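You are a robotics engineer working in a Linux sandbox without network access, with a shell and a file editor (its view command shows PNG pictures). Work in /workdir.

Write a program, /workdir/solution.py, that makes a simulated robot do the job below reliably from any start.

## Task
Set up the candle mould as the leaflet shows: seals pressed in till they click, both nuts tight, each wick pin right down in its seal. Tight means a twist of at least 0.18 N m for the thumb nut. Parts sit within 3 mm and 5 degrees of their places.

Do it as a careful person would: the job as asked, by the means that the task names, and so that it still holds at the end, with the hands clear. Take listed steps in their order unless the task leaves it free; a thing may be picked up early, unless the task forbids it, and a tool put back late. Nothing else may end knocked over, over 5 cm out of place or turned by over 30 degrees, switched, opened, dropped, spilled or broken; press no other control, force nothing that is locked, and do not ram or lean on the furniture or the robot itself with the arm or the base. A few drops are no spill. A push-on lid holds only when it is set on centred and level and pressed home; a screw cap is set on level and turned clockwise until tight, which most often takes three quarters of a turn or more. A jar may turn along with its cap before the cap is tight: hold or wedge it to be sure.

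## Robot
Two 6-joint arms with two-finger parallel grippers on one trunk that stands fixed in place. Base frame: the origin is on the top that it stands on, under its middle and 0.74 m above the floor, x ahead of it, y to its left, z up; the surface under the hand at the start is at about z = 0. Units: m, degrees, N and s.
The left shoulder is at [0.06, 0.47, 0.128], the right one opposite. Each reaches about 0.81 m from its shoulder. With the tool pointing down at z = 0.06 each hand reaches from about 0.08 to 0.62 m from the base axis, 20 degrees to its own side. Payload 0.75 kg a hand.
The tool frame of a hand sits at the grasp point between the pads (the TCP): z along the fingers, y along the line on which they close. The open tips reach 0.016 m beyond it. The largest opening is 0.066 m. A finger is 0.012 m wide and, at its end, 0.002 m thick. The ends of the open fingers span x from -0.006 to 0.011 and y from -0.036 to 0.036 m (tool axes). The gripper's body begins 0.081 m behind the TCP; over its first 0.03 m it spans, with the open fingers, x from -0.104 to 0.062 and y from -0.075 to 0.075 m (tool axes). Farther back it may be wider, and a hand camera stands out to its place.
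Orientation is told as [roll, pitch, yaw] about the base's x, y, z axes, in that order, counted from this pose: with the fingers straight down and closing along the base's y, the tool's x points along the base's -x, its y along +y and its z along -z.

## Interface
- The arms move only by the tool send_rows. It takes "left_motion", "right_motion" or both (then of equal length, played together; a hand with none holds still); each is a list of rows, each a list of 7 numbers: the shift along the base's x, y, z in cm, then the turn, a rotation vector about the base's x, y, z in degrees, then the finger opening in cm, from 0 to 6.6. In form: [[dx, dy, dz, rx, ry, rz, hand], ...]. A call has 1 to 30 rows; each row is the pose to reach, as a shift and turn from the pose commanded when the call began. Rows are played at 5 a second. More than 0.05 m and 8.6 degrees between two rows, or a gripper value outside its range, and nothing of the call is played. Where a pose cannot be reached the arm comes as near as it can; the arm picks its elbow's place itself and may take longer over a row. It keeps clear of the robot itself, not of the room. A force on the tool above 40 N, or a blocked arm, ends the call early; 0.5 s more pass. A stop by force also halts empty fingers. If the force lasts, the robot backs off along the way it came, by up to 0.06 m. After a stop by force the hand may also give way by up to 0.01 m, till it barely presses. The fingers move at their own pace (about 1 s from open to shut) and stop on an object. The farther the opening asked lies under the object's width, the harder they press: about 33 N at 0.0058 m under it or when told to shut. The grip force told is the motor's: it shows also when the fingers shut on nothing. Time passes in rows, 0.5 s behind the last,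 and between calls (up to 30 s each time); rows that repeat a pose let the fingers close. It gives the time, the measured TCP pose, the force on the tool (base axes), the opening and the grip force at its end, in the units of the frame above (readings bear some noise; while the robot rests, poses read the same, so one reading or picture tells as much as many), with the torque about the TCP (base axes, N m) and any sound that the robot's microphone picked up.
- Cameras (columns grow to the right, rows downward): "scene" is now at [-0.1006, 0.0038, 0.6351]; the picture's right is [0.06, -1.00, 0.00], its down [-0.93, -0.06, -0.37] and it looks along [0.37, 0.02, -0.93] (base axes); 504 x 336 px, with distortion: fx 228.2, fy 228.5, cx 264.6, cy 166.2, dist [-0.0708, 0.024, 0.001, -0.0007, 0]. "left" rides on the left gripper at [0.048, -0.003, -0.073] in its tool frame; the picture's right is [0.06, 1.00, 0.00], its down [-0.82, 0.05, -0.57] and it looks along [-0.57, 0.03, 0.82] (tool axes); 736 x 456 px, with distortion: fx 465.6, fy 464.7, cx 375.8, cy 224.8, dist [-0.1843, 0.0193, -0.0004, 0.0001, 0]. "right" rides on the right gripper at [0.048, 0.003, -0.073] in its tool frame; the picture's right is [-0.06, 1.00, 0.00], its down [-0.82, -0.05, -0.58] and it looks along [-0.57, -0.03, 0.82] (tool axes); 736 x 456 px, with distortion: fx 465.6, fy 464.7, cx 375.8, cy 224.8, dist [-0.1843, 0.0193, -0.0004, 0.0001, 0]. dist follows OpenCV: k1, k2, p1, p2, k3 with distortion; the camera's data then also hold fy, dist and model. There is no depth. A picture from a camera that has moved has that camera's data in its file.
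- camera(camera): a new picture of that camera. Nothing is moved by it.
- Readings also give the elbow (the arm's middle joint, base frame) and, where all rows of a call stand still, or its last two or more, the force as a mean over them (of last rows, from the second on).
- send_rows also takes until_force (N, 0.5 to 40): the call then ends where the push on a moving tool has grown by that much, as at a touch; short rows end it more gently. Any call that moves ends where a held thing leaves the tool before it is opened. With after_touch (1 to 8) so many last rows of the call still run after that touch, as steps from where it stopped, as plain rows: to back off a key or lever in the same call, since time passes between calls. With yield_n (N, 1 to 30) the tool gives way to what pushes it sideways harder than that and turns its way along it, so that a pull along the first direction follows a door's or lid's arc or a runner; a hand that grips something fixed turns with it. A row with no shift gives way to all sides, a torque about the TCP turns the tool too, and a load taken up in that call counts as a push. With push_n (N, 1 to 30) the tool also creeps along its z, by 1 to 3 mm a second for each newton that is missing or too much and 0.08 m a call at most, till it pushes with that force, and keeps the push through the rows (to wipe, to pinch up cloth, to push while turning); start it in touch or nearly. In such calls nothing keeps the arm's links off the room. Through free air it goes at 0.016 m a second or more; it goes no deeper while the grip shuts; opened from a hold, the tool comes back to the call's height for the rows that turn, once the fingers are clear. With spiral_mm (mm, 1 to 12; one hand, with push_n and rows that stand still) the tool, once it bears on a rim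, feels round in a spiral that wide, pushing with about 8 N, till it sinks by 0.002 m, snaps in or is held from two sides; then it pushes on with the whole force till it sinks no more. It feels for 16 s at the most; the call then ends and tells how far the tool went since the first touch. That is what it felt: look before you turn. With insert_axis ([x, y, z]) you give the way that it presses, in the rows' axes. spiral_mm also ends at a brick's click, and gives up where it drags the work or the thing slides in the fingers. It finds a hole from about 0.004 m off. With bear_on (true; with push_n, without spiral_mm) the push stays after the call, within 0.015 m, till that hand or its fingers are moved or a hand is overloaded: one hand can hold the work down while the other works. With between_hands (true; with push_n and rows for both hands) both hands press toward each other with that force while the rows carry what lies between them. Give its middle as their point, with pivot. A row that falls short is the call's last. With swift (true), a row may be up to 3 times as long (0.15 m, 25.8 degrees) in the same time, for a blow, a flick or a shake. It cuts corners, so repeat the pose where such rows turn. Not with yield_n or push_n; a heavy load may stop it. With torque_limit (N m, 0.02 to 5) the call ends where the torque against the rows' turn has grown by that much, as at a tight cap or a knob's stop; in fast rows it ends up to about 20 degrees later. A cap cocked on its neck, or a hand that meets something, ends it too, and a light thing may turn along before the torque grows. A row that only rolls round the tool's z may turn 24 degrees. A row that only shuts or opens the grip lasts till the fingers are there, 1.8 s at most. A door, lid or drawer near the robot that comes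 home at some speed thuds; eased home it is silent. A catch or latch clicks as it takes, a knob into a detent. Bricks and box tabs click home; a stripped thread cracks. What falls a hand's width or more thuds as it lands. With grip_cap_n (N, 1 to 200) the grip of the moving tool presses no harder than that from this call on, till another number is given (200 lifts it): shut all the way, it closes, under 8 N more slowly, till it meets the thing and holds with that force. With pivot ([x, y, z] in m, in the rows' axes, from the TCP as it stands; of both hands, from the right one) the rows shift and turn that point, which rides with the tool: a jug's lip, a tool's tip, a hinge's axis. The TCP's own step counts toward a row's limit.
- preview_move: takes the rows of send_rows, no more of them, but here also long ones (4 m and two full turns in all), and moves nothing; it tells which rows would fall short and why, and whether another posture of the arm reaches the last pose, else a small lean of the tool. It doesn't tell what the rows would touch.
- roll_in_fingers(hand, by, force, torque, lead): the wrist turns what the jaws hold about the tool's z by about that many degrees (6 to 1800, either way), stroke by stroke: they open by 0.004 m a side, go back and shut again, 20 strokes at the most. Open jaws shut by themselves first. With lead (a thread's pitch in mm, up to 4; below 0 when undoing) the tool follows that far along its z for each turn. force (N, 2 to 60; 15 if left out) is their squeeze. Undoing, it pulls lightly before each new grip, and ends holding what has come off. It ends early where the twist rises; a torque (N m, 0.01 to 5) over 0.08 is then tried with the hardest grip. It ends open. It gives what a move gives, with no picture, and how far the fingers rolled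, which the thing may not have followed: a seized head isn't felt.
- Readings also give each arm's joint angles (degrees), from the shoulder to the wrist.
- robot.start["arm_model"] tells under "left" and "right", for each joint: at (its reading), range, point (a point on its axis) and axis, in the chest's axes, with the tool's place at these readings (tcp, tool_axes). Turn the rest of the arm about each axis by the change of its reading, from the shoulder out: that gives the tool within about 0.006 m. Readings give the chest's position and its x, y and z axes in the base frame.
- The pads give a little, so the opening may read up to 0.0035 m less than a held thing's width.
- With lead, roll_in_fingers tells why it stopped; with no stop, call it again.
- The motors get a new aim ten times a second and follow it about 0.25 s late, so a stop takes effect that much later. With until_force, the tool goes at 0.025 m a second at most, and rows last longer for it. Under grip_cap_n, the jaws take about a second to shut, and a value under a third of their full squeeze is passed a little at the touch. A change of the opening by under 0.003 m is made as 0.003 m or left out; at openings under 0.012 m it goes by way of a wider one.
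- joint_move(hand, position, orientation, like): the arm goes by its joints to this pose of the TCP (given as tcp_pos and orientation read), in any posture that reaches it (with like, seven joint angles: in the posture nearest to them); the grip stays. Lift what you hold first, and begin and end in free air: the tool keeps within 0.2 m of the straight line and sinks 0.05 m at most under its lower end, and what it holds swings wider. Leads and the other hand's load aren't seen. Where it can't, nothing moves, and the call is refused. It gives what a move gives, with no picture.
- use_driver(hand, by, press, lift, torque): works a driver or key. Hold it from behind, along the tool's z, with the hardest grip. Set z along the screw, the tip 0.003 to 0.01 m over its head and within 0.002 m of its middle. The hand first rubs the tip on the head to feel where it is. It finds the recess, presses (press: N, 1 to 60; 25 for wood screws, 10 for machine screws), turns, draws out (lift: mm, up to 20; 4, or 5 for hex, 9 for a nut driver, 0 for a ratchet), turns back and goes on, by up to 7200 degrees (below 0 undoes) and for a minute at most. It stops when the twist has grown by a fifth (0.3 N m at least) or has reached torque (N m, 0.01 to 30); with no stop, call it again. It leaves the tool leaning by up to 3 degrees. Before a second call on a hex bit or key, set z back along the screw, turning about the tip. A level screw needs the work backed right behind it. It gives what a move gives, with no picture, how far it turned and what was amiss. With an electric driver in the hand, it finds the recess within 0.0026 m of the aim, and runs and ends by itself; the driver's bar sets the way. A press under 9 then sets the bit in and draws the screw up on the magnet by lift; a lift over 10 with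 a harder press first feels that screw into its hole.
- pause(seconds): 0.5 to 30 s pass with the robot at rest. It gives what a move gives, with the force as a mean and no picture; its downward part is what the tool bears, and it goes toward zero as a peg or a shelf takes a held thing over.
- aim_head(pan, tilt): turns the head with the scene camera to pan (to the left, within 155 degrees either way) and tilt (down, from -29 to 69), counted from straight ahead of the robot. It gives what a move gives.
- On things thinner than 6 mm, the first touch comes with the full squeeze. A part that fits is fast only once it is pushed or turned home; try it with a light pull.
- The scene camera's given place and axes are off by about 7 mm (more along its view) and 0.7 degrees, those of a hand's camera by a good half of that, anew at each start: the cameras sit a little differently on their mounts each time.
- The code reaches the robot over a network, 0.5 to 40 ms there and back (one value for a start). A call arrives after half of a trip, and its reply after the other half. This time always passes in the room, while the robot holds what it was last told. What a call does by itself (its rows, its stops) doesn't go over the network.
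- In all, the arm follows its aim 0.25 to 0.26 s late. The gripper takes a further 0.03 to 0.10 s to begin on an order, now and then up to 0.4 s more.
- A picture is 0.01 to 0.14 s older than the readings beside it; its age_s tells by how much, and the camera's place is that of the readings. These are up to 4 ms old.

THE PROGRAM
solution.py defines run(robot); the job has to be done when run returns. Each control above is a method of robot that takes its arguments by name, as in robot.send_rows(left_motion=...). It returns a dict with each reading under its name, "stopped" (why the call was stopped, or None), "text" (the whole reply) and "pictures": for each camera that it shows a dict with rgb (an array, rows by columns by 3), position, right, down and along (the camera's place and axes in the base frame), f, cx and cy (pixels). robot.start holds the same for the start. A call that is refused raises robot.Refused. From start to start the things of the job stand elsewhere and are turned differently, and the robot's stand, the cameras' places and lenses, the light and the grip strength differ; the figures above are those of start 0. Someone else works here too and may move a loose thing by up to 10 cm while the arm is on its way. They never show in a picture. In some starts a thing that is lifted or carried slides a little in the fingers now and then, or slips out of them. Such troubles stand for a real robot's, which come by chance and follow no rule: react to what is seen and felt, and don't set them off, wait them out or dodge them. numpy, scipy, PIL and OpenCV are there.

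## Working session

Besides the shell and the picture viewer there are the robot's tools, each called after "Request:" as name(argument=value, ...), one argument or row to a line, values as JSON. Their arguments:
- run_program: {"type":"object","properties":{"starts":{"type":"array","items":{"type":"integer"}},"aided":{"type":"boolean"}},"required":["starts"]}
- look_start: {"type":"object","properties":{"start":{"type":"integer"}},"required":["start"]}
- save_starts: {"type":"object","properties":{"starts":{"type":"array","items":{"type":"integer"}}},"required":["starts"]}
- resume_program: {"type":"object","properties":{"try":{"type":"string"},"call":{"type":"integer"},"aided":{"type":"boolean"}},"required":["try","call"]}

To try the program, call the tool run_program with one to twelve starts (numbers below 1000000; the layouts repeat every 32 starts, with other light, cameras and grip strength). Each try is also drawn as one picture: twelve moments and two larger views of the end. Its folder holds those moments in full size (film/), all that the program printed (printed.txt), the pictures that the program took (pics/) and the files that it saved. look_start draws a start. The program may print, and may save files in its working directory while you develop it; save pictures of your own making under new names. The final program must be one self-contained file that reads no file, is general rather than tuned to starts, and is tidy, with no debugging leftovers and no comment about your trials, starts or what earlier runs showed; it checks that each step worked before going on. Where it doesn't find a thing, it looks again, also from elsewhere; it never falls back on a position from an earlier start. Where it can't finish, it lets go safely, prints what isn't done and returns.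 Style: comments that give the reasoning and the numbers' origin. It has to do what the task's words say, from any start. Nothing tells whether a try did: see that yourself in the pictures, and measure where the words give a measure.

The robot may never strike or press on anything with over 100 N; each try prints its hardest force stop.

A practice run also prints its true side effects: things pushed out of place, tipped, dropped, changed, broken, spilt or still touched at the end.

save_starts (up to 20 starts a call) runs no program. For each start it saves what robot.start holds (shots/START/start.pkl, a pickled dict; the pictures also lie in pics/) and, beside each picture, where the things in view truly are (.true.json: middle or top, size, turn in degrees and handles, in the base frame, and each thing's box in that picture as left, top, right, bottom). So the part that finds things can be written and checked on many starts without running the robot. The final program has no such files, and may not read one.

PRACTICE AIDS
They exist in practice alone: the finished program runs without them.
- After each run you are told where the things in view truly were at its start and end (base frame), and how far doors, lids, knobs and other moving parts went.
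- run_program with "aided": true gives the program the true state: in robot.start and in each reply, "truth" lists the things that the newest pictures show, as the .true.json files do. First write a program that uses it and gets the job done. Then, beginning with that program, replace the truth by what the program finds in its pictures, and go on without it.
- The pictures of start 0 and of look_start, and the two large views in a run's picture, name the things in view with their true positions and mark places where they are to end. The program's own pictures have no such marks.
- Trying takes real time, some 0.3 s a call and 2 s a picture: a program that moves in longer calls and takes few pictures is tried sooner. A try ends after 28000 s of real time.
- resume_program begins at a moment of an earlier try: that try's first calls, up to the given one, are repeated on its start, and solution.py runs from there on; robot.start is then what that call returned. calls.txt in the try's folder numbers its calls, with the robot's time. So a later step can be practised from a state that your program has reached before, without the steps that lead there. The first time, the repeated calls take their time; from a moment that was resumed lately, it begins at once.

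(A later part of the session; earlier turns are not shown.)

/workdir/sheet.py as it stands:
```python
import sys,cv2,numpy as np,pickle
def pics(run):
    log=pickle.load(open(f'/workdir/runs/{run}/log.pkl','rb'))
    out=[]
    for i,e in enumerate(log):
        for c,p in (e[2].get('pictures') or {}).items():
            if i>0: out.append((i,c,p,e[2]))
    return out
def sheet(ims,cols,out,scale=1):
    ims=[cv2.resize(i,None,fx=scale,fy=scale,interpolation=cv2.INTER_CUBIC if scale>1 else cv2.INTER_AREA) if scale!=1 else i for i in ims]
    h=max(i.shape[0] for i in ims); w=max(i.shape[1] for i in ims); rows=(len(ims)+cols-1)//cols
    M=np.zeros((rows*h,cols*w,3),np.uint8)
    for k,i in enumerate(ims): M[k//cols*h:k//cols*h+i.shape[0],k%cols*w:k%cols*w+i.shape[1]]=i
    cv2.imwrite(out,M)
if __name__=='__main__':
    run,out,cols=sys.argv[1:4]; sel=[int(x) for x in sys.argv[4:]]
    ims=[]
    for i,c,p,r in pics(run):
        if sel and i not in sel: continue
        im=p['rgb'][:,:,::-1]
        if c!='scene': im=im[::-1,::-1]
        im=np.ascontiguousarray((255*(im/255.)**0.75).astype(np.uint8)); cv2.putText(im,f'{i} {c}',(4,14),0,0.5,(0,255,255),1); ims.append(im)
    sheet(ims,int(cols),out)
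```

```bash
cd /workdir; cat src/m7_search.py src/m8_bench.py
```

```text
# ---------------------------------------------------------------------------
# Finding things on the table
# ---------------------------------------------------------------------------

CELL = 2.5 * MM
TABLE = np.stack(np.meshgrid(np.arange(-0.12, 0.72, CELL), np.arange(-0.66, 0.66, CELL), [0.0],
                             indexing="ij"), -1)[:, :, 0]
# The cue that a thing fills its footprint with, and the height at which it does.
MARK = {"base": ("green", 16 * MM), "leaflet": ("white", 0), "seal": ("red", 15 * MM),
        "tube": ("dark", 75 * MM), "pan": ("blue", 12 * MM), "bridge": ("yellow", 10 * MM),
        "nut": ("yellow", 12 * MM), "pin": ("dark", 127 * MM)}
# How things stand, where it isn't flat on the table: the pins in their block, the leaflet leaning.
STANCE = {"pin": pose(p=(0, 0, 5 * MM)), "leaflet": pose(about_x(-30 * DEG))}


def plan_view(views, cue, height, screens):
    """A cue from 0 to 1 on a level plane, averaged over the views; and how well each cell is seen."""
    total, weight = np.zeros((2, *TABLE.shape[:2]), np.float32)
    for view in views:
        P = TABLE + height * UP
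        seen = np.float32(view.shows(P.reshape(-1, 3), screens).reshape(P.shape[:2]))
        value = view.sample(view.cues[cue], view.project(P)) / 255
        if cue == "dark":
            # Exposure differs from picture to picture, so darkness counts against the surroundings.
            around = cv2.blur(value * seen, (31, 31)) / (cv2.blur(seen, (31, 31)) + 1e-3)
            value = np.clip((value - around) / 0.12, 0, 1)
        seen *= view.sharpness(P)
        total, weight = total + seen * value, weight + seen
    return total / (weight + 1e-6), weight


def candidates(part, stance, marks, seen, area, count):
    """The poses at which the part's footprint is best filled and its surroundings empty."""
    solid = part.solids[-1 if part.kind == "pin" else 0]
    shape, yaws = apply(stance, solid.corners()), np.arange(-180, 0, 4) * DEG
    if part.kind == "leaflet":
        # Only its lower margin lies on the table, and it faces the robot.
        shape, yaws = Box((-210, 210), (0, 20), (0, 0)).corners(), np.arange(-125, -54, 3) * DEG
    half = int(np.linalg.norm(shape[:, :2], axis=1).max() / CELL) + 5
    marks = np.where(seen > 0, marks, 0.2).astype(np.float32)
    best, best_yaw = np.full(marks.shape, -1.0), np.zeros(marks.shape)
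    for yaw in [0] if part.round and tilt_of(stance) < 0.1 else yaws:
        inside = np.zeros((2 * half + 1,) * 2, np.float32)
        cells = (shape @ about_z(yaw).T)[:, 1::-1] / CELL + half
        cv2.fillConvexPoly(inside, cv2.convexHull(np.int32(cells * 16)), 1, shift=4)
        band = cv2.dilate(inside, cv2.getStructuringElement(cv2.MORPH_ELLIPSE, (7, 7))) - inside
        match = cv2.filter2D(marks, -1, inside / inside.sum() - band / band.sum())
        best, best_yaw = np.maximum(best, match), np.where(match > best, yaw, best_yaw)
    found, best = [], best * area
    for _ in range(count):
        i, j = np.unravel_index(best.argmax(), best.shape)
        if best[i, j] > 0.15:
            found.append(upright(*TABLE[i, j, :2], best_yaw[i, j]))
        cv2.circle(best, (int(j), int(i)), min(half, 14), -1, -1)
    return found


def appraise(part, at, views, others):
    """Slides the part over the table, from `at` to where the four best views show it. Returns how
    well they bear it out (0 to 1), how much they count together, and the pose."""
    trial = copy.copy(part)
    trial.pose, others = at, [p for p in others if p is not part]
    looks = []
    for view in views:
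        if view.shows(apply(at, part.corners)).any():
            edges, share = edges_in(view, [trial], others)
            looks += [(share ** 2 * float(view.sharpness(trial.middle())), view, edges)] * (share > 0.3)
    if not looks:
        return 0.0, 0.0, at
    looks = sorted(looks, key=lambda look: -look[0])[:4]
    frame = upright(*trial.middle()[:2], yaw_of(at))
    turning = 0.0 if part.round and tilt_of(at) < 0.1 else 3 * DEG
    fits = []
    for _, view, edges in looks:
        spread = np.array([view.slack, view.slack, 0, 0, 0, turning])
        fits.append(Fit(view, edges, frame, spread + 1e-5, spread))
    weight, support = np.array([look[0] for look in looks]), np.array([fit.support for fit in fits])
    x = np.average([fit.x for fit in fits], axis=0, weights=weight * support ** 4 + 1e-9)
    return weight @ support / (weight.sum() + 0.01), weight.sum(), frame @ twist(x) @ inverse(frame) @ at


def overlap(a, b):
    """Whether two parts would stand in each other."""
    def pierces(p, q):
        P = apply(inverse(q.pose) @ p.pose, p.balls[:, :3])
        return any(solid.contains(P, -1.5 * MM).any() for solid in q.solids)
    return norm(a.middle() - b.middle()) < 10 * MM or pierces(a, b) or pierces(b, a)


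def search(wanted, views, known, area, proof):
    """Gives the wanted parts, all of one kind, the poses within `area` that the views bear out
    best. A find needs views that count `proof` together. Parts that aren't found keep the
    pose None; likely places that want a closer look are returned."""
    kind = wanted[0].kind
    stance, screens = STANCE.get(kind, np.eye(4)), [p for p in known if p.kind == "leaflet"]
    marks, seen = plan_view(views, *MARK[kind], screens)
    offers, hints, known = [], [], list(known)
    for part in {part.size: part for part in wanted}.values():
        for spot in candidates(part, stance, marks, seen, area, {"tube": 10, "pin": 14, "nut": 8}.get(kind, 4)):
            # Pan and bridge look alike from either end but for their holes. The base is laid
            # out, and the leaflet faces the robot, with x to the robot's right.
            for flip in (0, np.pi) if kind in ("pan", "bridge") else (0,):
                at = spot @ pose(about_z(flip)) @ stance
                if not any(norm(other.middle()[:2] - at[:2, 3]) < 12 * MM for other in known):
                    offers.append((*appraise(part, at, views, known), part.size))
    for support, weight, at, size in sorted(offers, key=lambda offer: -offer[0]):
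        part = next((p for p in wanted if p.size == size and p.pose is None), None)
        trial = copy.copy(wanted[0] if part is None else part)
        trial.pose = at
        free = not any(overlap(trial, other) for other in known)
        NOTE("offer", kind, size, support, weight, at, free)  # DEV
        if part is not None and free and support > (0.4 + 0.25 * proof if weight > proof else 0.3):
            if weight > proof:
                part.pose = at
                known.append(part)
            else:
                hints.append(trial.middle())
    return hints
# ---------------------------------------------------------------------------
# Knowing the table
# ---------------------------------------------------------------------------

# A true fit has a support of 0.6 to 0.9, a chance one about 0.3.
BORNE_OUT = 0.45
# The kinds in the order in which they are searched for: the plainest first.
KINDS = ("pan", "bridge", "seal", "pin", "tube", "nut")


def sizes(*values):
    """Three lengths in millimetres and three angles in degrees, as a twist."""
    return np.array(values) * ([MM] * 3 + [DEG] * 3)


def fit_parts(view, parts, others, frame, sigma, spread, reaches=(6, 4, 3, 2)):
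    """Fits parts as one body, leaving their poses as they are."""
    return Fit(view, edges_in(view, parts, others)[0], frame, sigma + 1e-6, spread, reaches)


class Bench:
    """The robot, and what it knows of the things on the table."""

    def __init__(self, robot):
        self.link = Link(robot)
        self.arms = [Arm(self.link, hand) for hand in SHOULDER]
        self.base, self.leaflet, self.block = Part("base"), Part("leaflet"), Part("block")
        self.kit = [Part(kind, size) for kind in ("seal", "tube") for size in range(3)]
        self.kit += [Part(kind) for kind in ("pan", "bridge", "nut", "nut", "pin", "pin", "pin")]
        self.head_mount, self.neighbours, self.area = np.eye(4), [], None

    def standing(self, *but):
        return [p for p in [self.base, self.leaflet, self.block] + self.kit
                if p.pose is not None and not p.held and p not in but]

    def mould(self, *but):
        return [p for p in self.standing(*but) if p is self.base or p.placed]

    def room(self, *but, beside=None):
        """A part that has not been found may stand anywhere."""
        floor = max([p.height + 5 * MM for p in self.kit if p.pose is None], default=0)
        other = [arm_balls(arm) for arm in self.arms if beside and arm is not beside]
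        return Room(self.standing(*but), self.neighbours + other, floor)

    # ----- getting about

    def drive(self, arm, goal):
        """Straight up out of a tight place, across, and straight down to the joint angles."""
        room, body = self.room(beside=arm), arm.body()
        out, down = room.way_up(arm, arm.q(), body), room.way_up(arm, goal, body)[::-1]
        # At half the pace the arm strays half as far.
        for pace in (1, 0.5):
            corners = room.route(arm, out[-1], down[0], body, MARGIN * pace)
            if corners:
                return arm.move(out[1:] + arm.spaced(corners, pace) + down[1:])
        raise Trouble(f"the {arm.hand} arm has no clear way")

    def park(self, arm):
        """Straight ahead of its shoulder the arm is clear of the other and of the head's view."""
        q = arm.reach(pose(FINGERS_DOWN, (0.3, SHOULDER[arm.hand][1], 0.32)))
        if np.abs(arm.q() - q).max() > 10 * DEG:
            self.drive(arm, q)

    def make_way_for(self, arm):
        for other in self.arms:
            if other is not arm:
                self.park(other)

    def go(self, arm, goal):
        self.make_way_for(arm)
        self.drive(arm, goal)

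    # ----- looking

    def picture(self, camera):
        return self.link.call("camera", camera=camera)["pictures"][camera]

    def look(self, arm):
        view = View(self.picture(arm.hand), arm.tool() @ arm.mount)
        view.block_balls(np.vstack([POLE] + [arm_balls(a)[:10 if a is arm else None] for a in self.arms]))
        hide_fingers(view, arm.tool(), arm.read("opening"))
        view.arm, view.q_read = arm, arm.q_read()
        NOTE("view", arm.hand, view.pose, arm.tool())  # DEV
        return view

    def overview(self):
        picture = self.picture("scene")
        axes = Rotation.from_matrix(np.array([picture[name] for name in ("right", "down", "along")]).T)
        view = View(picture, pose(axes.as_matrix(), picture["position"]) @ self.head_mount, 7 * MM)
        view.block_balls(np.vstack([POLE] + [arm_balls(arm) for arm in self.arms]))
        NOTE("view", "scene", view.pose, None)  # DEV
        return view

    def vantages(self, arm, target, distance, leans):
        """(joint angles, lean, camera place) from which the arm's camera sees the target a little
        above the middle of its picture, clear of the fingers."""
        room, found = self.room(), []
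        ease = np.array([4, 5, 15, 30, 10, 8]) * DEG
        for azimuth, lean in itertools.product(range(0, 360, 20), leans):
            R = leaning(azimuth * DEG, lean * DEG)
            tool = pose(R, target - apply(pose(R) @ arm.mount, distance * np.array([0, -0.15, 1])))
            q, eye = arm.reach(tool), apply(tool, arm.mount[:3, 3])
            if (q is not None and (leeway(arm.hand, q) > ease).all() and room.clearance(arm, q, Body(OPEN)) > 0.025
                    and not hidden(target[None], eye, [self.leaflet]).any()):
                found.append((q, lean, eye))
        return found

    def look_at(self, target, distance, leans, dislike=lambda lean, eye: 0):
        """Takes an empty hand to the vantage that is least disliked and least far to go."""
        options = [(dislike(lean, eye) + 0.3 * norm(q - arm.q()), arm, q)
                   for arm in self.arms if not arm.load for q, lean, eye in self.vantages(arm, target, distance, leans)]
        if not options:
            return None
        _, arm, q = min(options, key=lambda option: option[0])
        arm.opening = OPEN
        self.go(arm, q)
        return self.look(arm)

    # ----- the first survey

    def find_from_head(self, part):
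        """For the big things. The head is turned only if they don't show."""
        for arm in self.arms:
            self.park(arm)
        for pan, tilt in ((0, 58), (15, 50), (-15, 50), (0, 66)):
            self.link.call("aim_head", pan=pan, tilt=tilt)
            view, trial = self.overview(), Part(part.kind)
            view.slack = 12 * MM
            search([trial], [view], [], np.abs(TABLE[..., 1]) < 0.4, 0)
            if trial.pose is not None:
                return trial.pose
        raise Trouble(f"the {part.name} is not to be seen")

    def calibration_poses(self, arm):
        """Vantages on the base, each chosen to tell most about the errors that those before it
        leave open (the joints' offsets and the base's place)."""
        target = apply(self.base.pose, (0, 0, 0.03))
        options = [q for distance in (0.24, 0.3) for q, _, _ in self.vantages(arm, target, distance, range(-60, 21, 15))]
        noise = sizes(0.5, 0.5, 0.5, 0.15, 0.15, 0.15)[:, None]
        rows = [np.c_[jacobian(arm.shoulder, q, target), np.eye(6)[:, [0, 1, 5]]] / noise for q in options]
        known = np.diag(np.array([2 * DEG] * 6 + [0.01, 0.01, 2 * DEG]) ** -2)
        while options:
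            k = int(np.argmax([np.linalg.slogdet(known + J.T @ J)[1] for J in rows]))
            known = known + rows[k].T @ rows.pop(k)
            yield options.pop(k)

    def calibrate_on(self, views):
        """Fits the base in each view, first from afar (the hands may be 4 cm and 12 degrees off
        their readings), then closely. Returns the sightings that agree."""
        passes = ([(sizes(40, 40, 0, 0, 0, 12), (16, 12, 9)), (np.zeros(6), (12, 8, 6, 4))],
                  [(sizes(8, 8, 0, 0, 0, 2), (9, 6, 4, 3))], [(np.zeros(6), (4, 3, 2, 2))])
        for stages in passes:
            sightings = []
            for view in views:
                seen = copy.copy(self.base)
                for spread, reaches in stages:
                    fit = fit_parts(view, [seen], [], seen.pose, sizes(20, 20, 20, 3, 3, 3), spread, reaches)
                    seen.pose = fit.motion @ seen.pose
                if fit.count > 60:
                    sightings.append(Sighting(view.arm, view.q_read, inverse(view.pose) @ seen.pose, fit))
            self.base.pose = calibrate(self.arms, sightings, self.base.pose)
            for view in views:
                view.pose = view.arm.tool(view.q_read + view.arm.offset) @ view.arm.mount
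        NOTE("calibration", [(s.arm.hand, s.misfit, s.support) for s in sightings], [(a.offset, a.shoulder, a.mount) for a in self.arms], self.base.pose)  # DEV
        return [s for s in sightings if s.misfit < 2.5 and s.support > BORNE_OUT]

    def calibrate_arms(self):
        """Five good views an arm put the hands within about 0.5 mm and 0.15 degrees."""
        views, agreeing, poses = [], [], {arm: self.calibration_poses(arm) for arm in self.arms}
        for _ in range(4):
            lacking = {arm: 5 - sum(s.arm is arm for s in agreeing) for arm in self.arms}
            if max(lacking.values()) <= 0:
                return views
            for arm in self.arms:
                for q in itertools.islice(poses[arm], max(lacking[arm], 0)):
                    self.go(arm, q)
                    views.append(self.look(arm))
            agreeing = self.calibrate_on(views)
        if min(sum(s.arm is arm for s in agreeing) for arm in self.arms) < 4:
            raise Trouble("the views of the base do not agree")
        return views

    def survey(self):
        start = self.link.latest
        for arm in self.arms:
            arm.take_charge()
        for arm in self.arms:
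            self.park(arm)
            fit_mount(arm, [(start["pictures"][arm.hand], start[f"{arm.hand}_opening"]),
                            (self.picture(arm.hand), arm.read("opening"))])
        self.leaflet.pose = self.find_from_head(self.leaflet)
        self.base.pose = self.find_from_head(self.base)
        # The kit is laid out within half a metre of the base. Beyond that, on the right, stands
        # other work, which is kept clear of as a block 11 cm high.
        x, y = self.base.pose[:2, 3]
        self.area = (np.abs(TABLE[..., 0] - x) < 0.36) & (np.abs(TABLE[..., 1] - y) < 0.53)
        self.neighbours = [Box((-200, 300), (-800, -515), (0, 110)).balls(0.02) + (x, y, 0, 0)]
        views = self.calibrate_arms()

        # The base, now well known, shows how the head's camera sits on its mount.
        for arm in self.arms:
            self.park(arm)
        view = self.overview()
        fit = fit_parts(view, [self.base], [], view.pose, sizes(7, 7, 12, 0.7, 0.7, 0.7), sizes(25, 25, 0, 0, 0, 0))
        if fit.support > BORNE_OUT:
            self.head_mount = inverse(twist(fit.x))
            view.pose = view.pose @ self.head_mount
            self.leaflet.pose = appraise(self.leaflet, self.leaflet.pose, [view], [])[2]
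        self.find(self.kit, views + [view], self.area)

        # The pins' block is the colour of the table; it lies under them.
        pins = np.array([p.pose[:2, 3] for p in self.kit if p.kind == "pin"])
        along = np.linalg.svd(pins - pins.mean(0))[2][0]
        self.block.pose = upright(*pins.mean(0), np.arctan2(along[1], along[0]))

    # ----- finding things

    def blind_spot(self, views, area, visited):
        """The middle of the largest part of the area that no view shows well."""
        behind = apply(inverse(self.leaflet.pose), TABLE)
        area = area & ((behind[..., 1] < -0.02) | (np.abs(behind[..., 0]) > 0.22))
        for foot in (*SHOULDER.values(), (-0.12, 0)):
            area = area & (np.linalg.norm(TABLE[..., :2] - foot[:2], axis=2) > 0.13)
        lack = cv2.blur(area * np.exp(-2 * plan_view(views, "red", 0.04, [self.leaflet])[1]), (61, 61)) * area
        for spot in visited:
            lack *= np.linalg.norm(TABLE - spot * (1, 1, 0), axis=2) > 0.1
        return TABLE[np.unravel_index(lack.argmax(), lack.shape)] + 0.04 * UP

    def find(self, parts, views, area):
        """Searches the views, and looks at likely and ill-seen places till the parts are found."""
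        visited = []
        while True:
            hints = []
            for kind in KINDS:
                wanted = [p for p in parts if p.kind == kind and p.pose is None]
                if wanted:
                    hints += search(wanted, views, self.standing(), area, 0.5)
            missing = [p.name for p in parts if p.pose is None]
            NOTE("find", missing, hints, [(p.name, p.pose) for p in self.standing()])  # DEV
            if not missing:
                return
            if len(visited) == 14:
                raise Lost(f"not found: {', '.join(missing)}")
            hints = [h for h in hints if all(norm(h - spot) > 0.04 for spot in visited)]
            visited.append(hints[0] if hints else self.blind_spot(views, area, visited))
            # At a lean of -35 degrees the camera looks straight down.
            view = self.look_at(visited[-1], 0.36, range(-55, 6, 10), lambda lean, eye: abs(lean + 30) / 15)
            views = views + [view] * (view is not None)

    def find_again(self, part):
        """Only new pictures count for a thing that has been moved or dropped."""
        last, part.pose = (self.base if part.pose is None else part).middle(), None
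        for arm in self.arms:
            self.park(arm)
        views = [self.overview(), self.look_at(last * (1, 1, 0), 0.36, range(-55, 6, 10), lambda lean, eye: abs(lean + 30) / 15)]
        near = np.linalg.norm(TABLE[..., :2] - last[:2], axis=2) < 0.15
        self.find([part], [view for view in views if view], self.area | near)

    def shift_mould(self, motion):
        for part in self.mould():
            part.pose = motion @ part.pose

    def view_mould(self, but=None, apart_from=None):
        """Looks at the mould broadside from 0.26 m and brings its place up to date. Returns the view
        and how it shows the mould displaced, or None if it doesn't show it there."""
        def dislike(lean, eye):
            side = apply(inverse(self.base.pose), eye)
            again = 0 if apart_from is None else 3 * (norm(eye - apart_from.pose[:3, 3]) < 0.1)
            return abs(lean - 5) / 20 + 2 * abs(side[0]) / norm(side[:2]) + again

        height = max(p.pose[2, 3] + p.height * (p is not self.base) for p in self.mould())
        view = self.look_at(apply(self.base.pose, (0, 0, height / 2)), 0.26 + height / 3, range(-25, 26, 10), dislike)
        if view is None:
            raise Trouble("no hand can look at the mould")
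        fit = fit_parts(view, self.mould(but), self.standing(), self.base.pose, sizes(5, 5, 1, 0.1, 0.1, 3),
                        sizes(10, 10, 0, 0, 0, 4))
        NOTE("mould", fit.x, fit.support, fit.count)  # DEV
        if fit.support < BORNE_OUT:
            return view, None
        # A shift under a millimetre is more likely the arm's error than the mould's.
        share = 1 if norm(fit.x[:2]) + 0.1 * abs(fit.x[5]) > 1.2 * MM else 0.3
        moved = self.base.pose @ twist(share * fit.x * (1, 1, 0, 0, 0, 1)) @ inverse(self.base.pose)
        self.shift_mould(moved)
        return view, fit.motion @ inverse(moved)

    def find_mould(self):
        found = self.find_from_head(self.base)
        self.shift_mould(found @ inverse(self.base.pose))
        if self.view_mould()[1] is None:
            raise Trouble("the mould is not where the head's camera showed it")
```

```bash
cd /workdir; cat build.py; cat dev/devtail.py dev/ed.py dev/an.py dev/s5.py dev/ds.py dev/r4.py; ls; ls dev; ls tries 2>/dev/null | tail -30
```

```text
import sys,glob,re
src='\n\n'.join(open(f).read() for f in sorted(glob.glob('/workdir/src/m*.py')))
if sys.argv[1]=='final':
    src='\n'.join(l for l in src.split('\n') if not l.endswith('# DEV'))
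else:
    src='import os\nos.environ["OPENBLAS_NUM_THREADS"]="1"\n'+src+'\nmain=globals().get("run")\n'+open('/workdir/dev/devtail.py').read()+''.join(open('/workdir/dev/'+f).read() for f in sys.argv[2:])
open('/workdir/solution.py','w').write(src); compile(src,'solution.py','exec'); print(len(src.split('\n')),'lines')

# ---- development wrapper ----
import pickle, time, traceback, os, sys
np.set_printoptions(linewidth=250,suppress=True,precision=2)
class Rec:
    def __init__(s,r):
        s.r=r; s.start=r.start; s.Refused=r.Refused; s.log=[('start',{},s.slim(r.start))]; s.notes=[]; s.trace=open('trace.txt','w')
    def slim(s,r):
        r={k:v for k,v in r.items() if k!='text'}
        if r.get('pictures'): r['pictures']={c:{k:v for k,v in p.items() if k!='rgb'} for c,p in r['pictures'].items()}
        return r
    def dump(s):
        pickle.dump((s.log,s.notes),open('log.pkl','wb'))
    def note(s,*a):
        s.notes.append((len(s.log)-1,)+a)
        if a[0] in('plan','find','trouble'): s.dump()
        if a[0] in('plan','trouble'): print(len(s.log)-1,a[:6],'cpu %.0f'%time.process_time(),file=s.trace,flush=True)
    def __getattr__(s,name):
        f=getattr(s.r,name)
        def g(**k):
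            try: r=f(**k)
            except s.Refused as e: s.log.append((name,k,{'refused':str(e)})); print('REFUSED',name,e); raise
            s.log.append((name,k,s.slim(r)))
            if r.get('stopped') and 'torque grew' not in r['stopped']: print('  [%d]'%(len(s.log)-1),r['stopped'][:150])
            if r.get('heard') and r['heard']!='snap': print('  [%d] heard'%(len(s.log)-1),r['heard'])
            return r
        return g
def run(robot):
    global NOTE
    rec=Rec(robot); t=time.time(); NOTE=rec.note
    try: main(rec)
    except Exception: traceback.print_exc(file=sys.stdout)
    finally:
        rec.dump(); print('real %.0f cpu %.0f calls %d'%(time.time()-t,time.process_time(),len(rec.log)))
def sub(f,a,b,n=1):
    f='/workdir/src/'+f if '/' not in f else f
    s=open(f).read(); assert s.count(a)>=1,(f,a); open(f,'w').write(s.replace(a,b) if n==0 else s.replace(a,b,n))
def between(f,a,b,new):
    """replaces from the start of a up to (not including) b"""
    f='/workdir/src/'+f if '/' not in f else f
    s=open(f).read(); i=s.index(a); j=len(s) if b is None else s.index(b,i+1); open(f,'w').write(s[:i]+new+s[j:])
from lib import *
exec(open('/workdir/dev/aid.py').read().split('RISE=')[0])
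class Run:
    def __init__(s,name):
        s.dir=glob.glob(f'/workdir/runs/{name}')[0]; s.log,s.notes=pickle.load(open(s.dir+'/log.pkl','rb')); s.files={}
        for cam in('scene','left','right'):
            F=sorted(glob.glob(f'{s.dir}/pics/*_{cam}.png'),key=lambda f:int(f.split('/')[-1].split('_')[0])); I=[i for i,e in enumerate(s.log) if cam in (e[2].get('pictures') or {})]
            s.files.update({(i,cam):f for i,f in zip(I,F)})
    def truth(s,i):
        T=s.log[i][2].get('truth') or []; return T if isinstance(T,list) else T['things']
    def reading(s,i):
        while 'left_tcp_pos' not in s.log[i][2]: i-=1
        return s.log[i][2]
    def picture(s,i):
        cam,p=next(iter(s.log[i][2]['pictures'].items())); return cam,{**p,'rgb':cv2.imread(s.files[i,cam])[:,:,::-1].copy()}
    def view(s,i):
        cam,p=s.picture(i); n=next(n for n in s.notes if n[0]==i and n[1]=='view'); v=View(p,n[3]); v.tool=n[4]; v.cam=cam; v.i=i
        if cam!='scene': v.opening=s.reading(i)[cam+'_opening']; hide_fingers(v,v.tool,v.opening)
        return v
    def gauge(s):
        c=[n for n in s.notes if n[1]=='calibration']
        if not c: return np.eye(4)
        for i in range(len(s.log)):
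            b=[p for p in parts_from_truth(s.truth(i)) if p.kind=='base']
            if b: return c[-1][4]@inverse(b[0].pose)
        return np.eye(4)
def tw(x): return '(%s|%s)'%(' '.join('%.1f'%v for v in x[:3]/MM),' '.join('%.1f'%v for v in x[3:]/DEG))
def timeline(r,lo=0,hi=99999,skip=()):
    G=inverse(r.gauge())
    def versus(i,name,at):
        while i>0 and not r.truth(i): i-=1
        kind,size=next((v for k,v in NAMES.items() if Part(*v).name==name),(None,None))
        if kind is None: return ''
        m=apply(G@at,(0,0,Part(kind,size).height/2)); T=[t for t in r.truth(i) if NAMES.get(t['name'])==(kind,size)]
        if not T: return 'no truth'
        t=min(T,key=lambda t:norm(m-t['centre'])); return 'err %s tilt %.1f/%s'%(((m-t['centre'])/MM).round(1),tilt_of(at)/DEG,t['tilt'])
    for n in r.notes:
        i,k,a=n[0],n[1],n[2:]
        if not lo<=i<=hi or k in skip or k in('follow','offer','view'): continue
        t='%d %.0fs %s'%(i,r.reading(i)['time'],k)
        if k=='settle': print(t,a[1],tw(a[2]))
        elif k=='calibration': print(t,' '.join('%s%.1f/%.2f'%(h[0],m,s) for h,m,s in a[0]),[(o/DEG).round(1).tolist() for o,_,_ in a[1]])
        elif k=='find': print(t,'missing',a[0],'hints',np.round(a[1],2).tolist())
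        elif k=='plan': print('==',t,a[0],'cost %.1f'%a[1],*a[2:5],a[5][:3,3].round(3))
        elif k=='measure': print(t,a[0],'flip %.0f sup %.2f n %d'%a[1:4],'moved',tw(gap(a[5],a[4])),versus(i,a[0],a[4]))
        elif k=='grip': print(t,a[0],'short %.1f F %.0f'%(a[1]/MM,a[2]))
        elif k=='grasp': print(t,'sup %.2f n %d'%a[1:3],tw(a[3]),versus(i,a[0],a[4]))
        elif k=='local': print(t,'sup %.2f n %d'%a[1:3],tw(a[3]))
        elif k=='stage': print(t,'%.0f'%(a[1]/MM),tw(a[2]),a[3],r.log[i][2].get('heard',''))
        elif k=='mould': print(t,tw(a[0]),'sup %.2f n %d'%a[1:3])
        elif k=='seated': print(t,a[0],'sup %.2f n %d'%a[1:3],tw(a[3]))
        elif k=='gone': print(t,'%.2f w %.2f'%a[:2],tw(a[2]))
        elif k in('first','pull'): print(t,a[0]/MM,a[1])
        elif k=='poke': print(t,tw(a[0]),a[1])
        elif k=='wrench': print(t,'%.0f %.2f'%(a[0]/DEG,a[1]),end='; ')
        elif k=='stroke': print(t,a[0],'z %.1f turn %.0f'%(a[1]/MM,a[2]/DEG),*a[3:])
        else: print(t,*a)
def pics(r,idx,cols=3,scale=.7,out='/workdir/v/a.png'):
    ims=[]
    for i in idx:
        cam,p=r.picture(i); im=cv2.resize((255*(p['rgb'][:,:,::-1]/255.)**.75).astype(np.uint8),(736,456)); cv2.putText(im,'%d %s'%(i,cam),(4,20),0,.7,(0,255,255),2); ims.append(im)
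    sheet(ims,cols,out,scale)
if __name__=='__main__':
    r=Run(sys.argv[1]); a=[int(x) for x in sys.argv[2:4]]; timeline(r,*a,skip=sys.argv[4].split(',') if len(sys.argv)>4 else ())
from an import *
r=Run(sys.argv[1]); lo,hi=map(int,sys.argv[2:4]); names=sys.argv[4].split(',')
for i in range(lo,hi+1):
    name,k,R=r.log[i]
    if 'time' not in R: continue
    h=[h for h in('left','right') if h+'_motion' in k or k.get('hand')==h or k.get('camera')==h]; h=h[0] if h else 'left'
    R2=r.reading(i)
    print(i,name[:6],h[0],R2[h+'_tcp_pos'],R2[h+'_force'],R2[h+'_torque'][2],R2[h+'_opening'],R.get('heard',''),(R.get('stopped') or '')[:30],[(t['centre'],t['tilt'],t['yaw']) for t in r.truth(i) if any(n in t['name'] for n in names)])
from an import *
import re,os
class FakeLink:
    def note(s,*a): pass
def q_read_of(R,h):
    return joints_for(pose(p=SHOULDER[h]),pose(Rotation.from_euler('xyz',R[h+'_orientation'],degrees=True).as_matrix()@FINGERS_DOWN,R[h+'_tcp_pos']))
def recal(r):
    """calibration of a run with the present base model -> {hand:(offset,shoulder,mount)}, base pose"""
    f=r.dir+'/recal.pkl'; cal=[n for n in r.notes if n[1]=='calibration'][-1]
    if int(r.dir.split('/')[-1][:3])>=25: return dict(zip(SHOULDER,cal[3])),cal[4]
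    if os.path.exists(f): return pickle.load(open(f,'rb'))
    b=Bench.__new__(Bench); b.arms=[Arm(FakeLink(),h) for h in SHOULDER]; b.base=Part('base',None,cal[4]); A={a.hand:a for a in b.arms}
    for a,(o,s,m) in zip(b.arms,cal[3]):
        a.offset,a.shoulder=o,s
        I=[i for i,c in r.files if c==a.hand][:2]
        fit_mount(a,[({**r.log[i][2]['pictures'][a.hand],'rgb':cv2.imread(r.files[i,a.hand])[:,:,::-1].copy()},r.reading(i)[a.hand+'_opening']) for i in I]); a.mount=m
    V=[]
    for n in r.notes:
        if n[1]=='view' and n[2]!='scene' and n[0]<=cal[0]:
            v=r.view(n[0]); v.arm=A[n[2]]; v.q_read=q_read_of(r.reading(n[0]),n[2]); v.pose=v.arm.tool(v.q_read+v.arm.offset)@v.arm.mount; V.append(v)
    b.calibrate_on(V); out={h:(a.offset,a.shoulder,a.mount) for h,a in A.items()},b.base.pose
    pickle.dump(out,open(f,'wb')); return out
def views_of(name,scene=False):
    r=Run(name); cal,B=recal(r); G=None
    for i in range(len(r.log)):
        b=[p for p in parts_from_truth(r.truth(i)) if p.kind=='base']
        if b: G=B@inverse(b[0].pose); break
    for n in r.notes:
        if n[1]!='view' or n[2]=='scene': continue
        i=n[0]; v=r.view(i); o,s,m=cal[n[2]]; v.tool=forward(s,q_read_of(r.reading(i),n[2])+o); v.pose=v.tool@m; v.run=name
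        T=[t for t in r.truth(i) if t['name'] in NAMES]; P=parts_from_truth(T)[:len(T)]
        for p,t in zip(P,T):
            p.tilt=t['tilt']; p.pose[2,3]=t['centre'][2]-p.height/2 if p.pose[2,3]>.006 else p.pose[2,3]
            p.pose=G@p.pose; p.held=norm(apply(p.pose,(0,0,p.height-.01))-v.tool[:3,3])<.03 and v.opening<.06 and p.pose[2,3]>.02 and p.kind!='base'
            if not p.held and p.kind!='base' and abs(p.pose[2,3]-SEAT_Z[p.kind])<2*MM: p.placed=True; p.pose[2,3]=SEAT_Z[p.kind]
        yield v,P
def shape_fit(items,subs,iters=4):
    """items: (view, part, others, sigma). subs: {name:(text in edges_of, value in it)}"""
    src=open('/workdir/src/m5_see.py').read(); src=src[src.index('def edges_of'):src.index('def carried')]
    D={}
    for k,(text,val) in subs.items():
        assert text in src,text
        src=src.replace(text,text.replace(val,'D["%s"]'%k,1)); D[k]=float(val)
    g=dict(globals()); g['D']=D; exec(src,g); E=g['edges_of']; keys=list(D)
    for it in range(iters):
        H=np.zeros((len(keys),)*2); gr=np.zeros(len(keys)); sups=[]; X=[]
        for item in items:
            v,p,rest,sig=item; eye=apply(inverse(p.pose),v.pose[:3,3]); at=p.pose@np.diag([1,p.squash,1,1])
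            e=E(p,eye); sel=[v.shows(apply(at,r[:,:3]),rest) for c,r in e]
            ed=[(c,carried(r[m],at)) for (c,r),m in zip(e,sel) if m.any()]
            fr=pose(p=apply(p.pose,p.height*UP))
            f=Fit(v,ed,fr,sig+1e-6,np.minimum(sig,3*MM)*(1,1,1,0,0,0)*(it==0),(4,3,2,2))
            if f.count<8: continue
            uv,n,J=f.lay(); J=(J*n[:,:,None]).sum(1); M=f.motion@at
            res=((f.found-uv)*n).sum(1); K=[]
            try:
                for k in keys:
                    D[k]+=1e-5; e2=E(p,eye); D[k]-=1e-5
                    K.append(((v.project(apply(M,np.vstack([r[m] for (c,r),m in zip(e2,sel) if m.any()])[:,:3]))-uv)*n).sum(1)/1e-5)
            except IndexError: continue
            K=np.array(K).T; w=f.w*min(1,v.sharpness(p.middle())**2); A=np.c_[J,K]; HH=A.T@(A*w[:,None]); gg=A.T@(w*res); HH[:6,:6]+=np.diag((sig+1e-6)**-2); gg[:6]-=f.x/(sig+1e-6)**2
            S=np.linalg.solve(HH[:6,:6],np.c_[HH[:6,6:],gg[:6]]); H+=HH[6:,6:]-HH[6:,:6]@S[:,:-1]; gr+=gg[6:]-HH[6:,:6]@S[:,-1]
            sups.append(f.support); X.append(f.x/sizes(1,1,1,1,1,1))
            p.pose=shifted(p.pose,f.x[:3]*(1,1,0))
        Hi=np.linalg.inv(H+np.eye(len(keys))*.05); d=Hi@gr
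        for k,x in zip(keys,d): D[k]+=x
        print(' '.join('%s %.2f'%(k,D[k]) for k in keys),'| sup %.2f p10 %.2f'%(np.mean(sups),np.percentile(sups,10)),'dz %.2f'%np.mean(X,0)[2],len(sups))
    print('sd',np.sqrt(np.diag(Hi)))
def collect(runs,kind,lo,hi,held=False,most=60,placed=None):
    items=[]
    for name in runs:
        if name.startswith('020'):
            import c4; src=c4.views020(int(name[9:]))
        else: src=views_of(name)
        k=0
        for v,P in src:
            for p in P:
                if p.kind!=kind or p.held!=held or getattr(p,'tilt',0)>3 or not lo<norm(p.middle()-v.pose[:3,3])<hi or k>=most/len(runs) or placed not in(None,p.placed): continue
                rest=[o for o in P if o is not p]; best=None
                for flip in (0,) if p.round else (0,np.pi):
                    q=copy.copy(p); q.pose=p.pose@pose(about_z(flip)); e,share=edges_in(v,[q],rest)
                    if share<(.35 if held or hi<.2 else .7): continue
                    t=0 if p.round else 2
                    f=Fit(v,e,pose(p=q.middle()),sizes(5,5,1e-3,1e-3,1e-3,t+1e-3),sizes(6,6,0,0,0,t)); q.pose=f.motion@q.pose
                    if best is None or f.support>best[0]: best=f.support,q
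                if best and best[0]>.3:
                    items.append((v,best[1],rest,sizes(4,4,.5,0,0,0 if p.round else 2))); k+=1
    print(kind,len(items),'items'); return items
from ds import *
RN=['021_start3','021_start12']+['025_start%d'%s for s in(1,3,12)]
S={'fr':('part.r + 1.0 * MM','1.0'),'fz':('15.1 * MM','15.1'),'pr':('part.r - 2.4 * MM','2.4'),'pz':('24.1 * MM','24.1'),'cr':('part.r - 4.2 * MM','4.2'),'ur':('part.r - 5.3 * MM','5.3'),'uz':('26.9 * MM','26.9'),'kz':('15.05 * MM','15.05'),'hr':('circle(1.75 * MM','1.75'),'hz':('18.25 * MM','18.25')}
A=collect(RN,'seal',.05,.2,placed=False); shape_fit(A,S)
B=collect(RN,'seal',.05,.2,held=True)
for it in B: it[1].squash=min(1,(it[0].opening+.5*MM)/(2*it[1].r-5.4*MM))
B=[(v,p,r,sizes(4,4,1.5,2,2,0)) for v,p,r,s in B]
shape_fit(A+B,S)
build.py
dev
mont.py
pics
runs
sheet.py
shots
solution.py
src
src_old1
src_old2
src_old3
start0
v
aid.py
an.py
c1.py
c2.py
c3.py
c4.py
c5.py
c6.py
cal020.pkl
cal3.pkl
calib.pkl
chk.py
chk2.py
devtail.py
ds.py
e1.py
e2.py
e3.py
ed.py
explib.py
feas.py
fing0.py
fing1.py
fitbase.py
fiterr.py
fric.py
fric2.py
geo1.py
h1.py
h2.py
h3.py
h4.py
hull.py
kfit.py
kin.py
lagfit.py
lib.py
off.py
p1.py
p1a.txt
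p1b.txt
p2.py
plot.py
probe.pkl
probe.py
probe2.py
probe3.py
r1.py
r2.py
r3.py
r4.py
s1.py
s2.py
s3.py
s4.py
s5.py
s6.py
s7.py
s8.py
s9.py
sights.pkl
t.py
t2.py
t3.py
t4.py
t4b.py
t5.py
t6.py
truth.pkl
vis0.py
x1.py
x10.py
x2.py
x3.py
x4.py
x5.py
x6.py
x7.py
x8.py
x9.py
```

```bash
cd /workdir; ls runs; cd dev; python3 an.py 027_start12 480 900 settle | head -150; cat lib.py; sed -n 1,60p aid.py
```

```text
002_start1
004_start5
005_start3
006_start3
007_start3
008_start3
008_start36
009_start3
009_start40
010_start3
011_start3
011_start40
012_start3
013_start3
014_start3
015_start3
016_start3
017_start3
018_start3
019_start3
020_start0
020_start1
020_start12
020_start14
020_start20
020_start25
020_start30
020_start4
020_start7
020_start8
021_start12
021_start3
022_start3
023_start3
024_start3
025_start1
025_start12
025_start3
025_start4
025_start7
026_start12
026_start3
027_start1
027_start12
027_start4
027_start7
480 900s stroke True z 143.3 turn 308 [0.45, 0.04, 0.04] 0.0268
489 918s stroke True z 142.3 turn 307 [0.18, -0.03, 0.19] 0.0264
495 928s stroke False z 142.3 turn 7 [-0.27, -0.14, -0.08] 0.0264
496 928s wrench -147 0.12; 497 929s wrench -145 0.13; 498 930s wrench -143 0.11; 499 931s wrench -141 0.16; 500 932s wrench -139 0.13; 501 933s wrench -137 0.12; 502 934s wrench -135 0.14; 503 935s wrench -134 0.16; 504 936s wrench -131 0.15; 505 937s wrench -129 0.15; 506 938s wrench -127 0.18; 507 939s wrench -125 0.20; 508 940s wrench -123 0.17; 509 940s wrench -121 0.18; 510 941s wrench -119 0.16; 511 942s wrench -118 0.18; 512 943s wrench -115 0.17; 513 944s wrench -113 0.19; 514 945s wrench -112 0.15; 515 946s wrench -109 0.08; 516 947s wrench -107 0.08; 517 948s wrench -105 0.06; 518 949s wrench -103 0.06; 519 950s wrench -101 0.09; 520 951s wrench -99 0.10; 528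 962s stroke False z 142.0 turn 58 [0.17, 0.21, -0.15] 0.0264
529 963s wrench -99 0.11; 530 964s wrench -97 0.16; 531 965s wrench -95 0.20; 532 966s wrench -93 0.23; 533 967s wrench -91 0.16; 534 968s wrench -89 0.22; 535 969s wrench -87 0.14; 536 970s wrench -85 0.17; 537 970s wrench -83 0.17; 538 972s wrench -81 0.17; 539 972s wrench -79 0.20; 540 973s wrench -77 0.20; 541 974s wrench -75 0.20; 542 975s wrench -73 0.21; 543 976s wrench -71 0.23; 544 977s wrench -69 0.19; 545 978s wrench -67 0.19; 546 979s wrench -65 0.17; 547 980s wrench -63 0.21; 548 981s wrench -61 0.24; 549 982s wrench -58 0.22; 550 983s wrench -57 0.28; 551 984s wrench -55 0.22; 552 985s wrench -53 0.25; 553 986s wrench -51 0.24; 561 997s stroke False z 142.0 turn 7 [0.14, 0.11, -0.18] 0.0264
562 998s wrench -150 0.12; 563 998s wrench -149 0.12; 564 1000s wrench -146 0.15; 565 1000s wrench -145 0.21; 566 1001s wrench -143 0.19; 567 1002s wrench -141 0.20; 568 1003s wrench -139 0.20; 569 1004s wrench -136 0.19; 570 1005s wrench -135 0.29; 571 1006s wrench -134 0.39; 577 1016s mould (-0.4 -0.0 0.2|-0.0 -0.0 0.3) sup 0.65 n 280
577 1016s seated nut sup 0.68 n 75 (-0.4 -0.3 -0.3|0.1 -0.0 0.0)
== 582 1020s plan pin cost 1.1 True left -60 [ 0.3  -0.08  0.04]
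585 1027s measure pin flip 0 sup 0.87 n 33 moved (-0.9 0.7 0.3|0.0 -0.0 0.0) err [-0.9 -0.9 -0.3] tilt 0.0/1
591 1037s grip pin short 1.6 F 33
596 1052s grasp sup 0.91 n 42 (0.5 -0.6 -1.0|0.0 -0.4 0.0) err [-0.1 -1.   1.7] tilt 0.6/2
596 1052s grasp sup 0.87 n 42 (-0.7 -0.6 1.4|0.1 -3.6 0.2) err [ 0.9  0.5 -0.5] tilt 2.7/2
596 1052s local sup 0.80 n 73 (1.6 0.5 -0.3|-0.0 0.0 0.1)
601 1061s stage 91 (0.5 -1.2 6.5|-0.3 1.1 1.2) [0.3, 1.4, 3.6] 
== 603 1062s plan pin cost 0.7 True left -60 [ 0.3  -0.08  0.04]
605 1064s grasp sup 0.88 n 42 (0.0 -0.0 0.0|-0.1 -0.1 -0.1) err [ 0.2 -0.5  1.2] tilt 1.2/1
605 1064s grasp sup 0.90 n 42 (-1.0 0.0 1.8|0.0 -2.4 0.0) err [ 0.9  0.6 -0.5] tilt 1.6/1
605 1064s local sup 0.80 n 67 (1.5 0.7 -0.2|-0.0 0.0 0.1)
610 1072s stage 91 (1.3 -1.3 8.8|-0.6 0.8 1.2) [7.5, -10.6, -0.1] 
614 1081s mould (-0.5 0.2 -0.2|0.0 -0.0 0.4) sup 0.65 n 359
== 616 1085s plan pin cost 0.7 True left -60 [ 0.3  -0.08  0.04]
618 1089s grasp sup 0.89 n 41 (-0.3 -0.0 -0.1|-0.0 -0.1 -0.1) err [ 0.5 -0.4  1.8] tilt 1.1/1
618 1089s grasp sup 0.88 n 42 (-1.3 0.1 1.7|0.0 -2.2 0.0) err [1.  0.5 0.2] tilt 1.4/1
618 1089s local sup 0.79 n 69 (1.5 0.7 -0.0|-0.0 0.0 -0.0)
623 1098s stage 91 (1.1 -1.1 8.6|-0.7 0.8 1.2) [12.2, -14.9, 2.5] 
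== 625 1100s plan pin cost 0.7 True left -60 [ 0.3  -0.08  0.04]
627 1101s grasp sup 0.89 n 41 (-0.0 0.0 0.1|-0.0 -0.1 -0.1) err [ 0.6 -0.4  1.7] tilt 0.9/1
627 1101s grasp sup 0.87 n 42 (-0.6 0.0 1.2|-0.0 -1.4 -0.0) err [1.  0.2 0.8] tilt 0.8/1
627 1101s local sup 0.80 n 68 (1.5 0.6 -0.2|-0.0 0.0 -0.0)
632 1110s stage 91 (1.2 -1.6 -1.0|0.0 1.2 1.1) [8.0, -7.8, 4.3] 
633 1112s stage 69 (0.5 -0.4 9.7|-0.6 0.8 0.9) [12.4, -14.2, 1.5] 
637 1122s mould (-0.4 0.0 -0.2|0.0 -0.0 0.2) sup 0.63 n 357
== 639 1126s plan pin cost 0.6 True left -60 [ 0.3  -0.08  0.04]
641 1130s grasp sup 0.86 n 41 (-0.0 -0.0 -0.6|0.0 -0.2 0.0) err [-0.  -1.7  1.8] tilt 0.8/2
641 1130s grasp sup 0.85 n 42 (-1.6 0.1 2.2|0.1 -4.0 0.2) err [ 1.1  0.2 -0.7] tilt 3.1/2
641 1130s local sup 0.78 n 63 (1.3 0.5 -0.2|-0.0 0.0 -0.2)
646 1139s stage 91 (1.0 -2.3 4.6|-0.5 0.9 1.1) [4.3, -4.7, 4.1] 
== 648 1141s plan pin cost 0.7 True left -60 [ 0.3  -0.08  0.04]
650 1142s grasp sup 0.88 n 41 (-0.1 -0.0 0.3|0.1 -0.1 0.2) err [-0.  -1.2  1.6] tilt 1.0/1
650 1142s grasp sup 0.89 n 43 (-1.4 0.1 2.6|0.2 -2.9 0.4) err [ 0.8  0.1 -0.4] tilt 1.9/1
650 1142s local sup 0.80 n 67 (1.4 0.5 -0.1|-0.0 0.0 -0.0)
655 1151s stage 91 (0.4 -0.8 10.3|-0.7 0.8 1.2) [11.3, -14.0, 3.7] 
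659 1160s mould (-0.3 0.6 -0.2|0.1 -0.0 0.2) sup 0.64 n 357
== 661 1163s plan pin cost 0.7 True left -60 [ 0.3  -0.08  0.04]
663 1168s grasp sup 0.89 n 41 (-0.3 0.0 -0.0|-0.0 -0.1 -0.1) err [-0.4 -0.5  1.6] tilt 1.2/2
663 1168s grasp sup 0.90 n 42 (-1.1 0.1 1.4|-0.0 -1.8 -0.0) err [0.1 0.3 0.3] tilt 0.9/2
663 1168s local sup 0.80 n 62 (1.0 0.4 -0.1|-0.0 0.0 -0.1)
668 1177s stage 91 (0.3 -0.8 10.0|-0.5 0.9 1.1) [11.2, -15.5, 3.3] 
== 670 1178s plan pin cost 0.7 True left -60 [ 0.3  -0.08  0.04]
672 1180s grasp sup 0.88 n 41 (-0.1 0.0 0.1|-0.0 -0.1 -0.1) err [ 0.4 -1.3  1.3] tilt 1.2/2
672 1180s grasp sup 0.89 n 42 (-1.3 0.0 2.5|-0.0 -3.0 -0.0) err [ 1.2  0.1 -0.8] tilt 2.2/2
672 1180s local sup 0.77 n 65 (1.2 0.0 -0.2|-0.0 0.0 -0.2)
677 1188s stage 91 (1.2 -1.6 4.2|-0.2 1.0 1.0) [4.0, -2.3, 5.0] 
681 1197s mould (-0.1 0.2 -0.0|0.1 -0.0 0.1) sup 0.65 n 358
== 683 1201s plan pin cost 0.7 True left -60 [ 0.3  -0.08  0.04]
685 1206s grasp sup 0.89 n 41 (-0.1 -0.1 -0.5|-0.0 -0.2 -0.1) err [ 0.4 -1.7  1.6] tilt 0.9/2
685 1206s grasp sup 0.92 n 42 (-1.4 0.0 2.0|0.0 -3.4 0.1) err [ 1.3 -0.1 -0.5] tilt 2.6/2
685 1206s local sup 0.80 n 65 (1.2 0.4 -0.2|-0.0 0.0 -0.1)
690 1214s stage 91 (0.7 -1.9 4.1|-0.3 1.1 0.9) [4.3, -3.5, 4.2] 
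== 692 1216s plan pin cost 0.7 True left -60 [ 0.3  -0.08  0.04]
694 1217s grasp sup 0.89 n 41 (-0.2 0.0 0.5|0.0 -0.0 0.0) err [-0.4 -1.   2. ] tilt 1.0/1
694 1217s grasp sup 0.91 n 43 (-1.3 0.1 2.5|0.1 -2.4 0.1) err [0.3 0.1 0.2] tilt 1.6/1
694 1217s local sup 0.77 n 66 (1.2 0.0 -0.2|-0.0 0.0 -0.1)
699 1226s stage 91 (1.2 -2.0 5.1|-0.2 1.4 1.5) [-0.6, 0.1, 2.2] 
703 1235s mould (0.1 -0.1 -0.3|0.0 -0.0 0.1) sup 0.64 n 357
import glob,sys,json,pickle
sys.path.insert(0,'/workdir')
for f in sorted(glob.glob('/workdir/src/m*.py')): exec(compile(open(f).read(),f,'exec'))
np.set_printoptions(linewidth=200,suppress=True,precision=2)
from sheet import sheet

DQ={'left':np.radians([-.13,.02,.04,0,-.31,-4.76]),'right':np.radians([.98,.27,-.04,-2.21,-.57,1.81])}
NAMES={'small seal':('seal',0),'medium seal':('seal',1),'large seal':('seal',2),'small mould tube':('tube',0),'medium mould tube':('tube',1),'large mould tube':('tube',2),'pouring pan':('pan',None),'wick bridge':('bridge',None),'thumb nut':('nut',None),'wick pin':('pin',None),'mould base':('base',None)}
def parts_from_truth(things):
    P=[]
    for t in things:
        if t['name'] in NAMES:
            P.append(Part(*NAMES[t['name']],at=upright(*t['centre'][:2],t['yaw']*DEG,t['foot_top_z'][0])))
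        if t['name']=='mould leaflet' and t['centre'][1]>-.4:
            P.append(Part('leaflet',at=upright(*t['centre'][:2],t['yaw']*DEG)@pose(about_x(-30*DEG),(0,-.095,0))))
    pins=[t['centre'] for t in things if t['name']=='wick pin' and t['foot_top_z'][0]==.005]
    if len(pins)==3 and not any(p.kind=='base' for p in P):
        c=np.mean(pins,0); P.append(Part('base',at=upright(round((c[0]-.131-.005)/.05)*.05+.005,round((c[1]-.27-.02)/.05)*.05+.02,-90*DEG)))
    b=[p for p in P if p.kind=='base']
    if b: P.append(Part('block',at=upright(b[0].pose[0,3]+.131,b[0].pose[1,3]+.27,-90*DEG)))
    return P
RISE={'seal':20*MM,'tube':30*MM,'pan':65*MM,'bridge':42*MM,'nut':27*MM,'pin':128*MM}
class X:
    def __init__(s,robot):
        s.link=Link(robot); s.arms={h:Arm(s.link,h) for h in SHOULDER}
        for h,a in s.arms.items(): a.offset=DQ[h]
        s.parts=parts_from_truth(pickle.load(open('/workdir/dev/truth.pkl','rb'))[3]); s.base=s.get('base')
    def get(s,kind,i=0): return [p for p in s.parts if p.kind==kind and p.size in(None,i)][0 if kind in('seal','tube') else i]
    def seat(s,kind,i=0):
        x=SOCKET_X[i] if kind in('seal','tube','pin') else (i*2-1)*POST_X if kind=='nut' else 0
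        return s.base.pose@upright(x,0,0,SEAT_Z[kind])
    def room(s,but=None): return Room([p for p in s.parts if p is not but])
    def parkq(s,a): return a.reach(pose(leaning(0,0),(0.3,SHOULDER[a.hand][1],0.32)))
    def go(s,a,q,body,but=None):
        r=s.room(but).route(a,a.q(),q,body); a.travel(r)
    def park(s,a): s.go(a,s.parkq(a),Body(a.opening))
    def truth(s,name,cam='scene'):
        r=s.link.call('camera',camera=cam)
        for t in r.get('truth',{}) if isinstance(r.get('truth'),list) else r.get('truth',{}).get('things',[]):
            if name in t['name'] and not(name=='wick pin' and t['foot_top_z'][0]==.005): print('   truth',t['name'],t['centre'],'yaw',t['yaw'],'tilt',t['tilt'],t['foot_top_z'],{k:v for k,v in t.items() if k not in('name','centre','yaw','tilt','foot_top_z','size','box')})
    def plan(s,part,goal,hands=('left','right'),relay=False,rise=None,pick=lambda g:True):
        room=s.room(part); best=[]
        for h in hands:
            a=s.arms[h]
            for g in filter(pick,grips_of(part,relay)):
                A=stations(a,g,part,part.pose,room,g.wide,45*MM)
                B=A and stations(a,g,part,goal,room,g.loose,rise or RISE[part.kind],5)
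                if B: best.append((g.cost+A[0].cost+B[0].cost,A[0],B[0]))
        best.sort(key=lambda b:b[0])
        if not best: return None
        c,A,B=best[0]; print('plan',part.name,A.arm.hand,'lean',A.grip.lean,'cost %.1f'%c,(A.arm.reach(A.tool)/DEG).round(),(A.arm.reach(B.tool)/DEG).round()); return A,B
    def hover(s,st,body,but):
        room=s.room(but); best=None
        for up in np.arange(0,.16,.02):
            M=raised(st.tool,st.rise+up); q=st.arm.reach(M)
            if q is None: break
            c=room.clearance(st.arm.hand,q,body)
            if best is None or c>best[0]+.002: best=c,M,q
            if c>.018: break
        return best[1:]
    def say(s,a,tag,goal):
        print('  ',tag,'miss',gap(goal,a.tool())[:3]/MM,gap(goal,a.tool())[3:]/DEG,'F',a.read('force'),'open',a.read('opening'),a.read('grip_force'),'t',s.link.latest['time'])
    def pick(s,part,A):
        a=A.arm; a.opening=A.grip.wide; M,q=s.hover(A,Body(A.grip.wide),None); s.go(a,q,Body(OPEN))
        for cam in(a.hand,'scene'):
```

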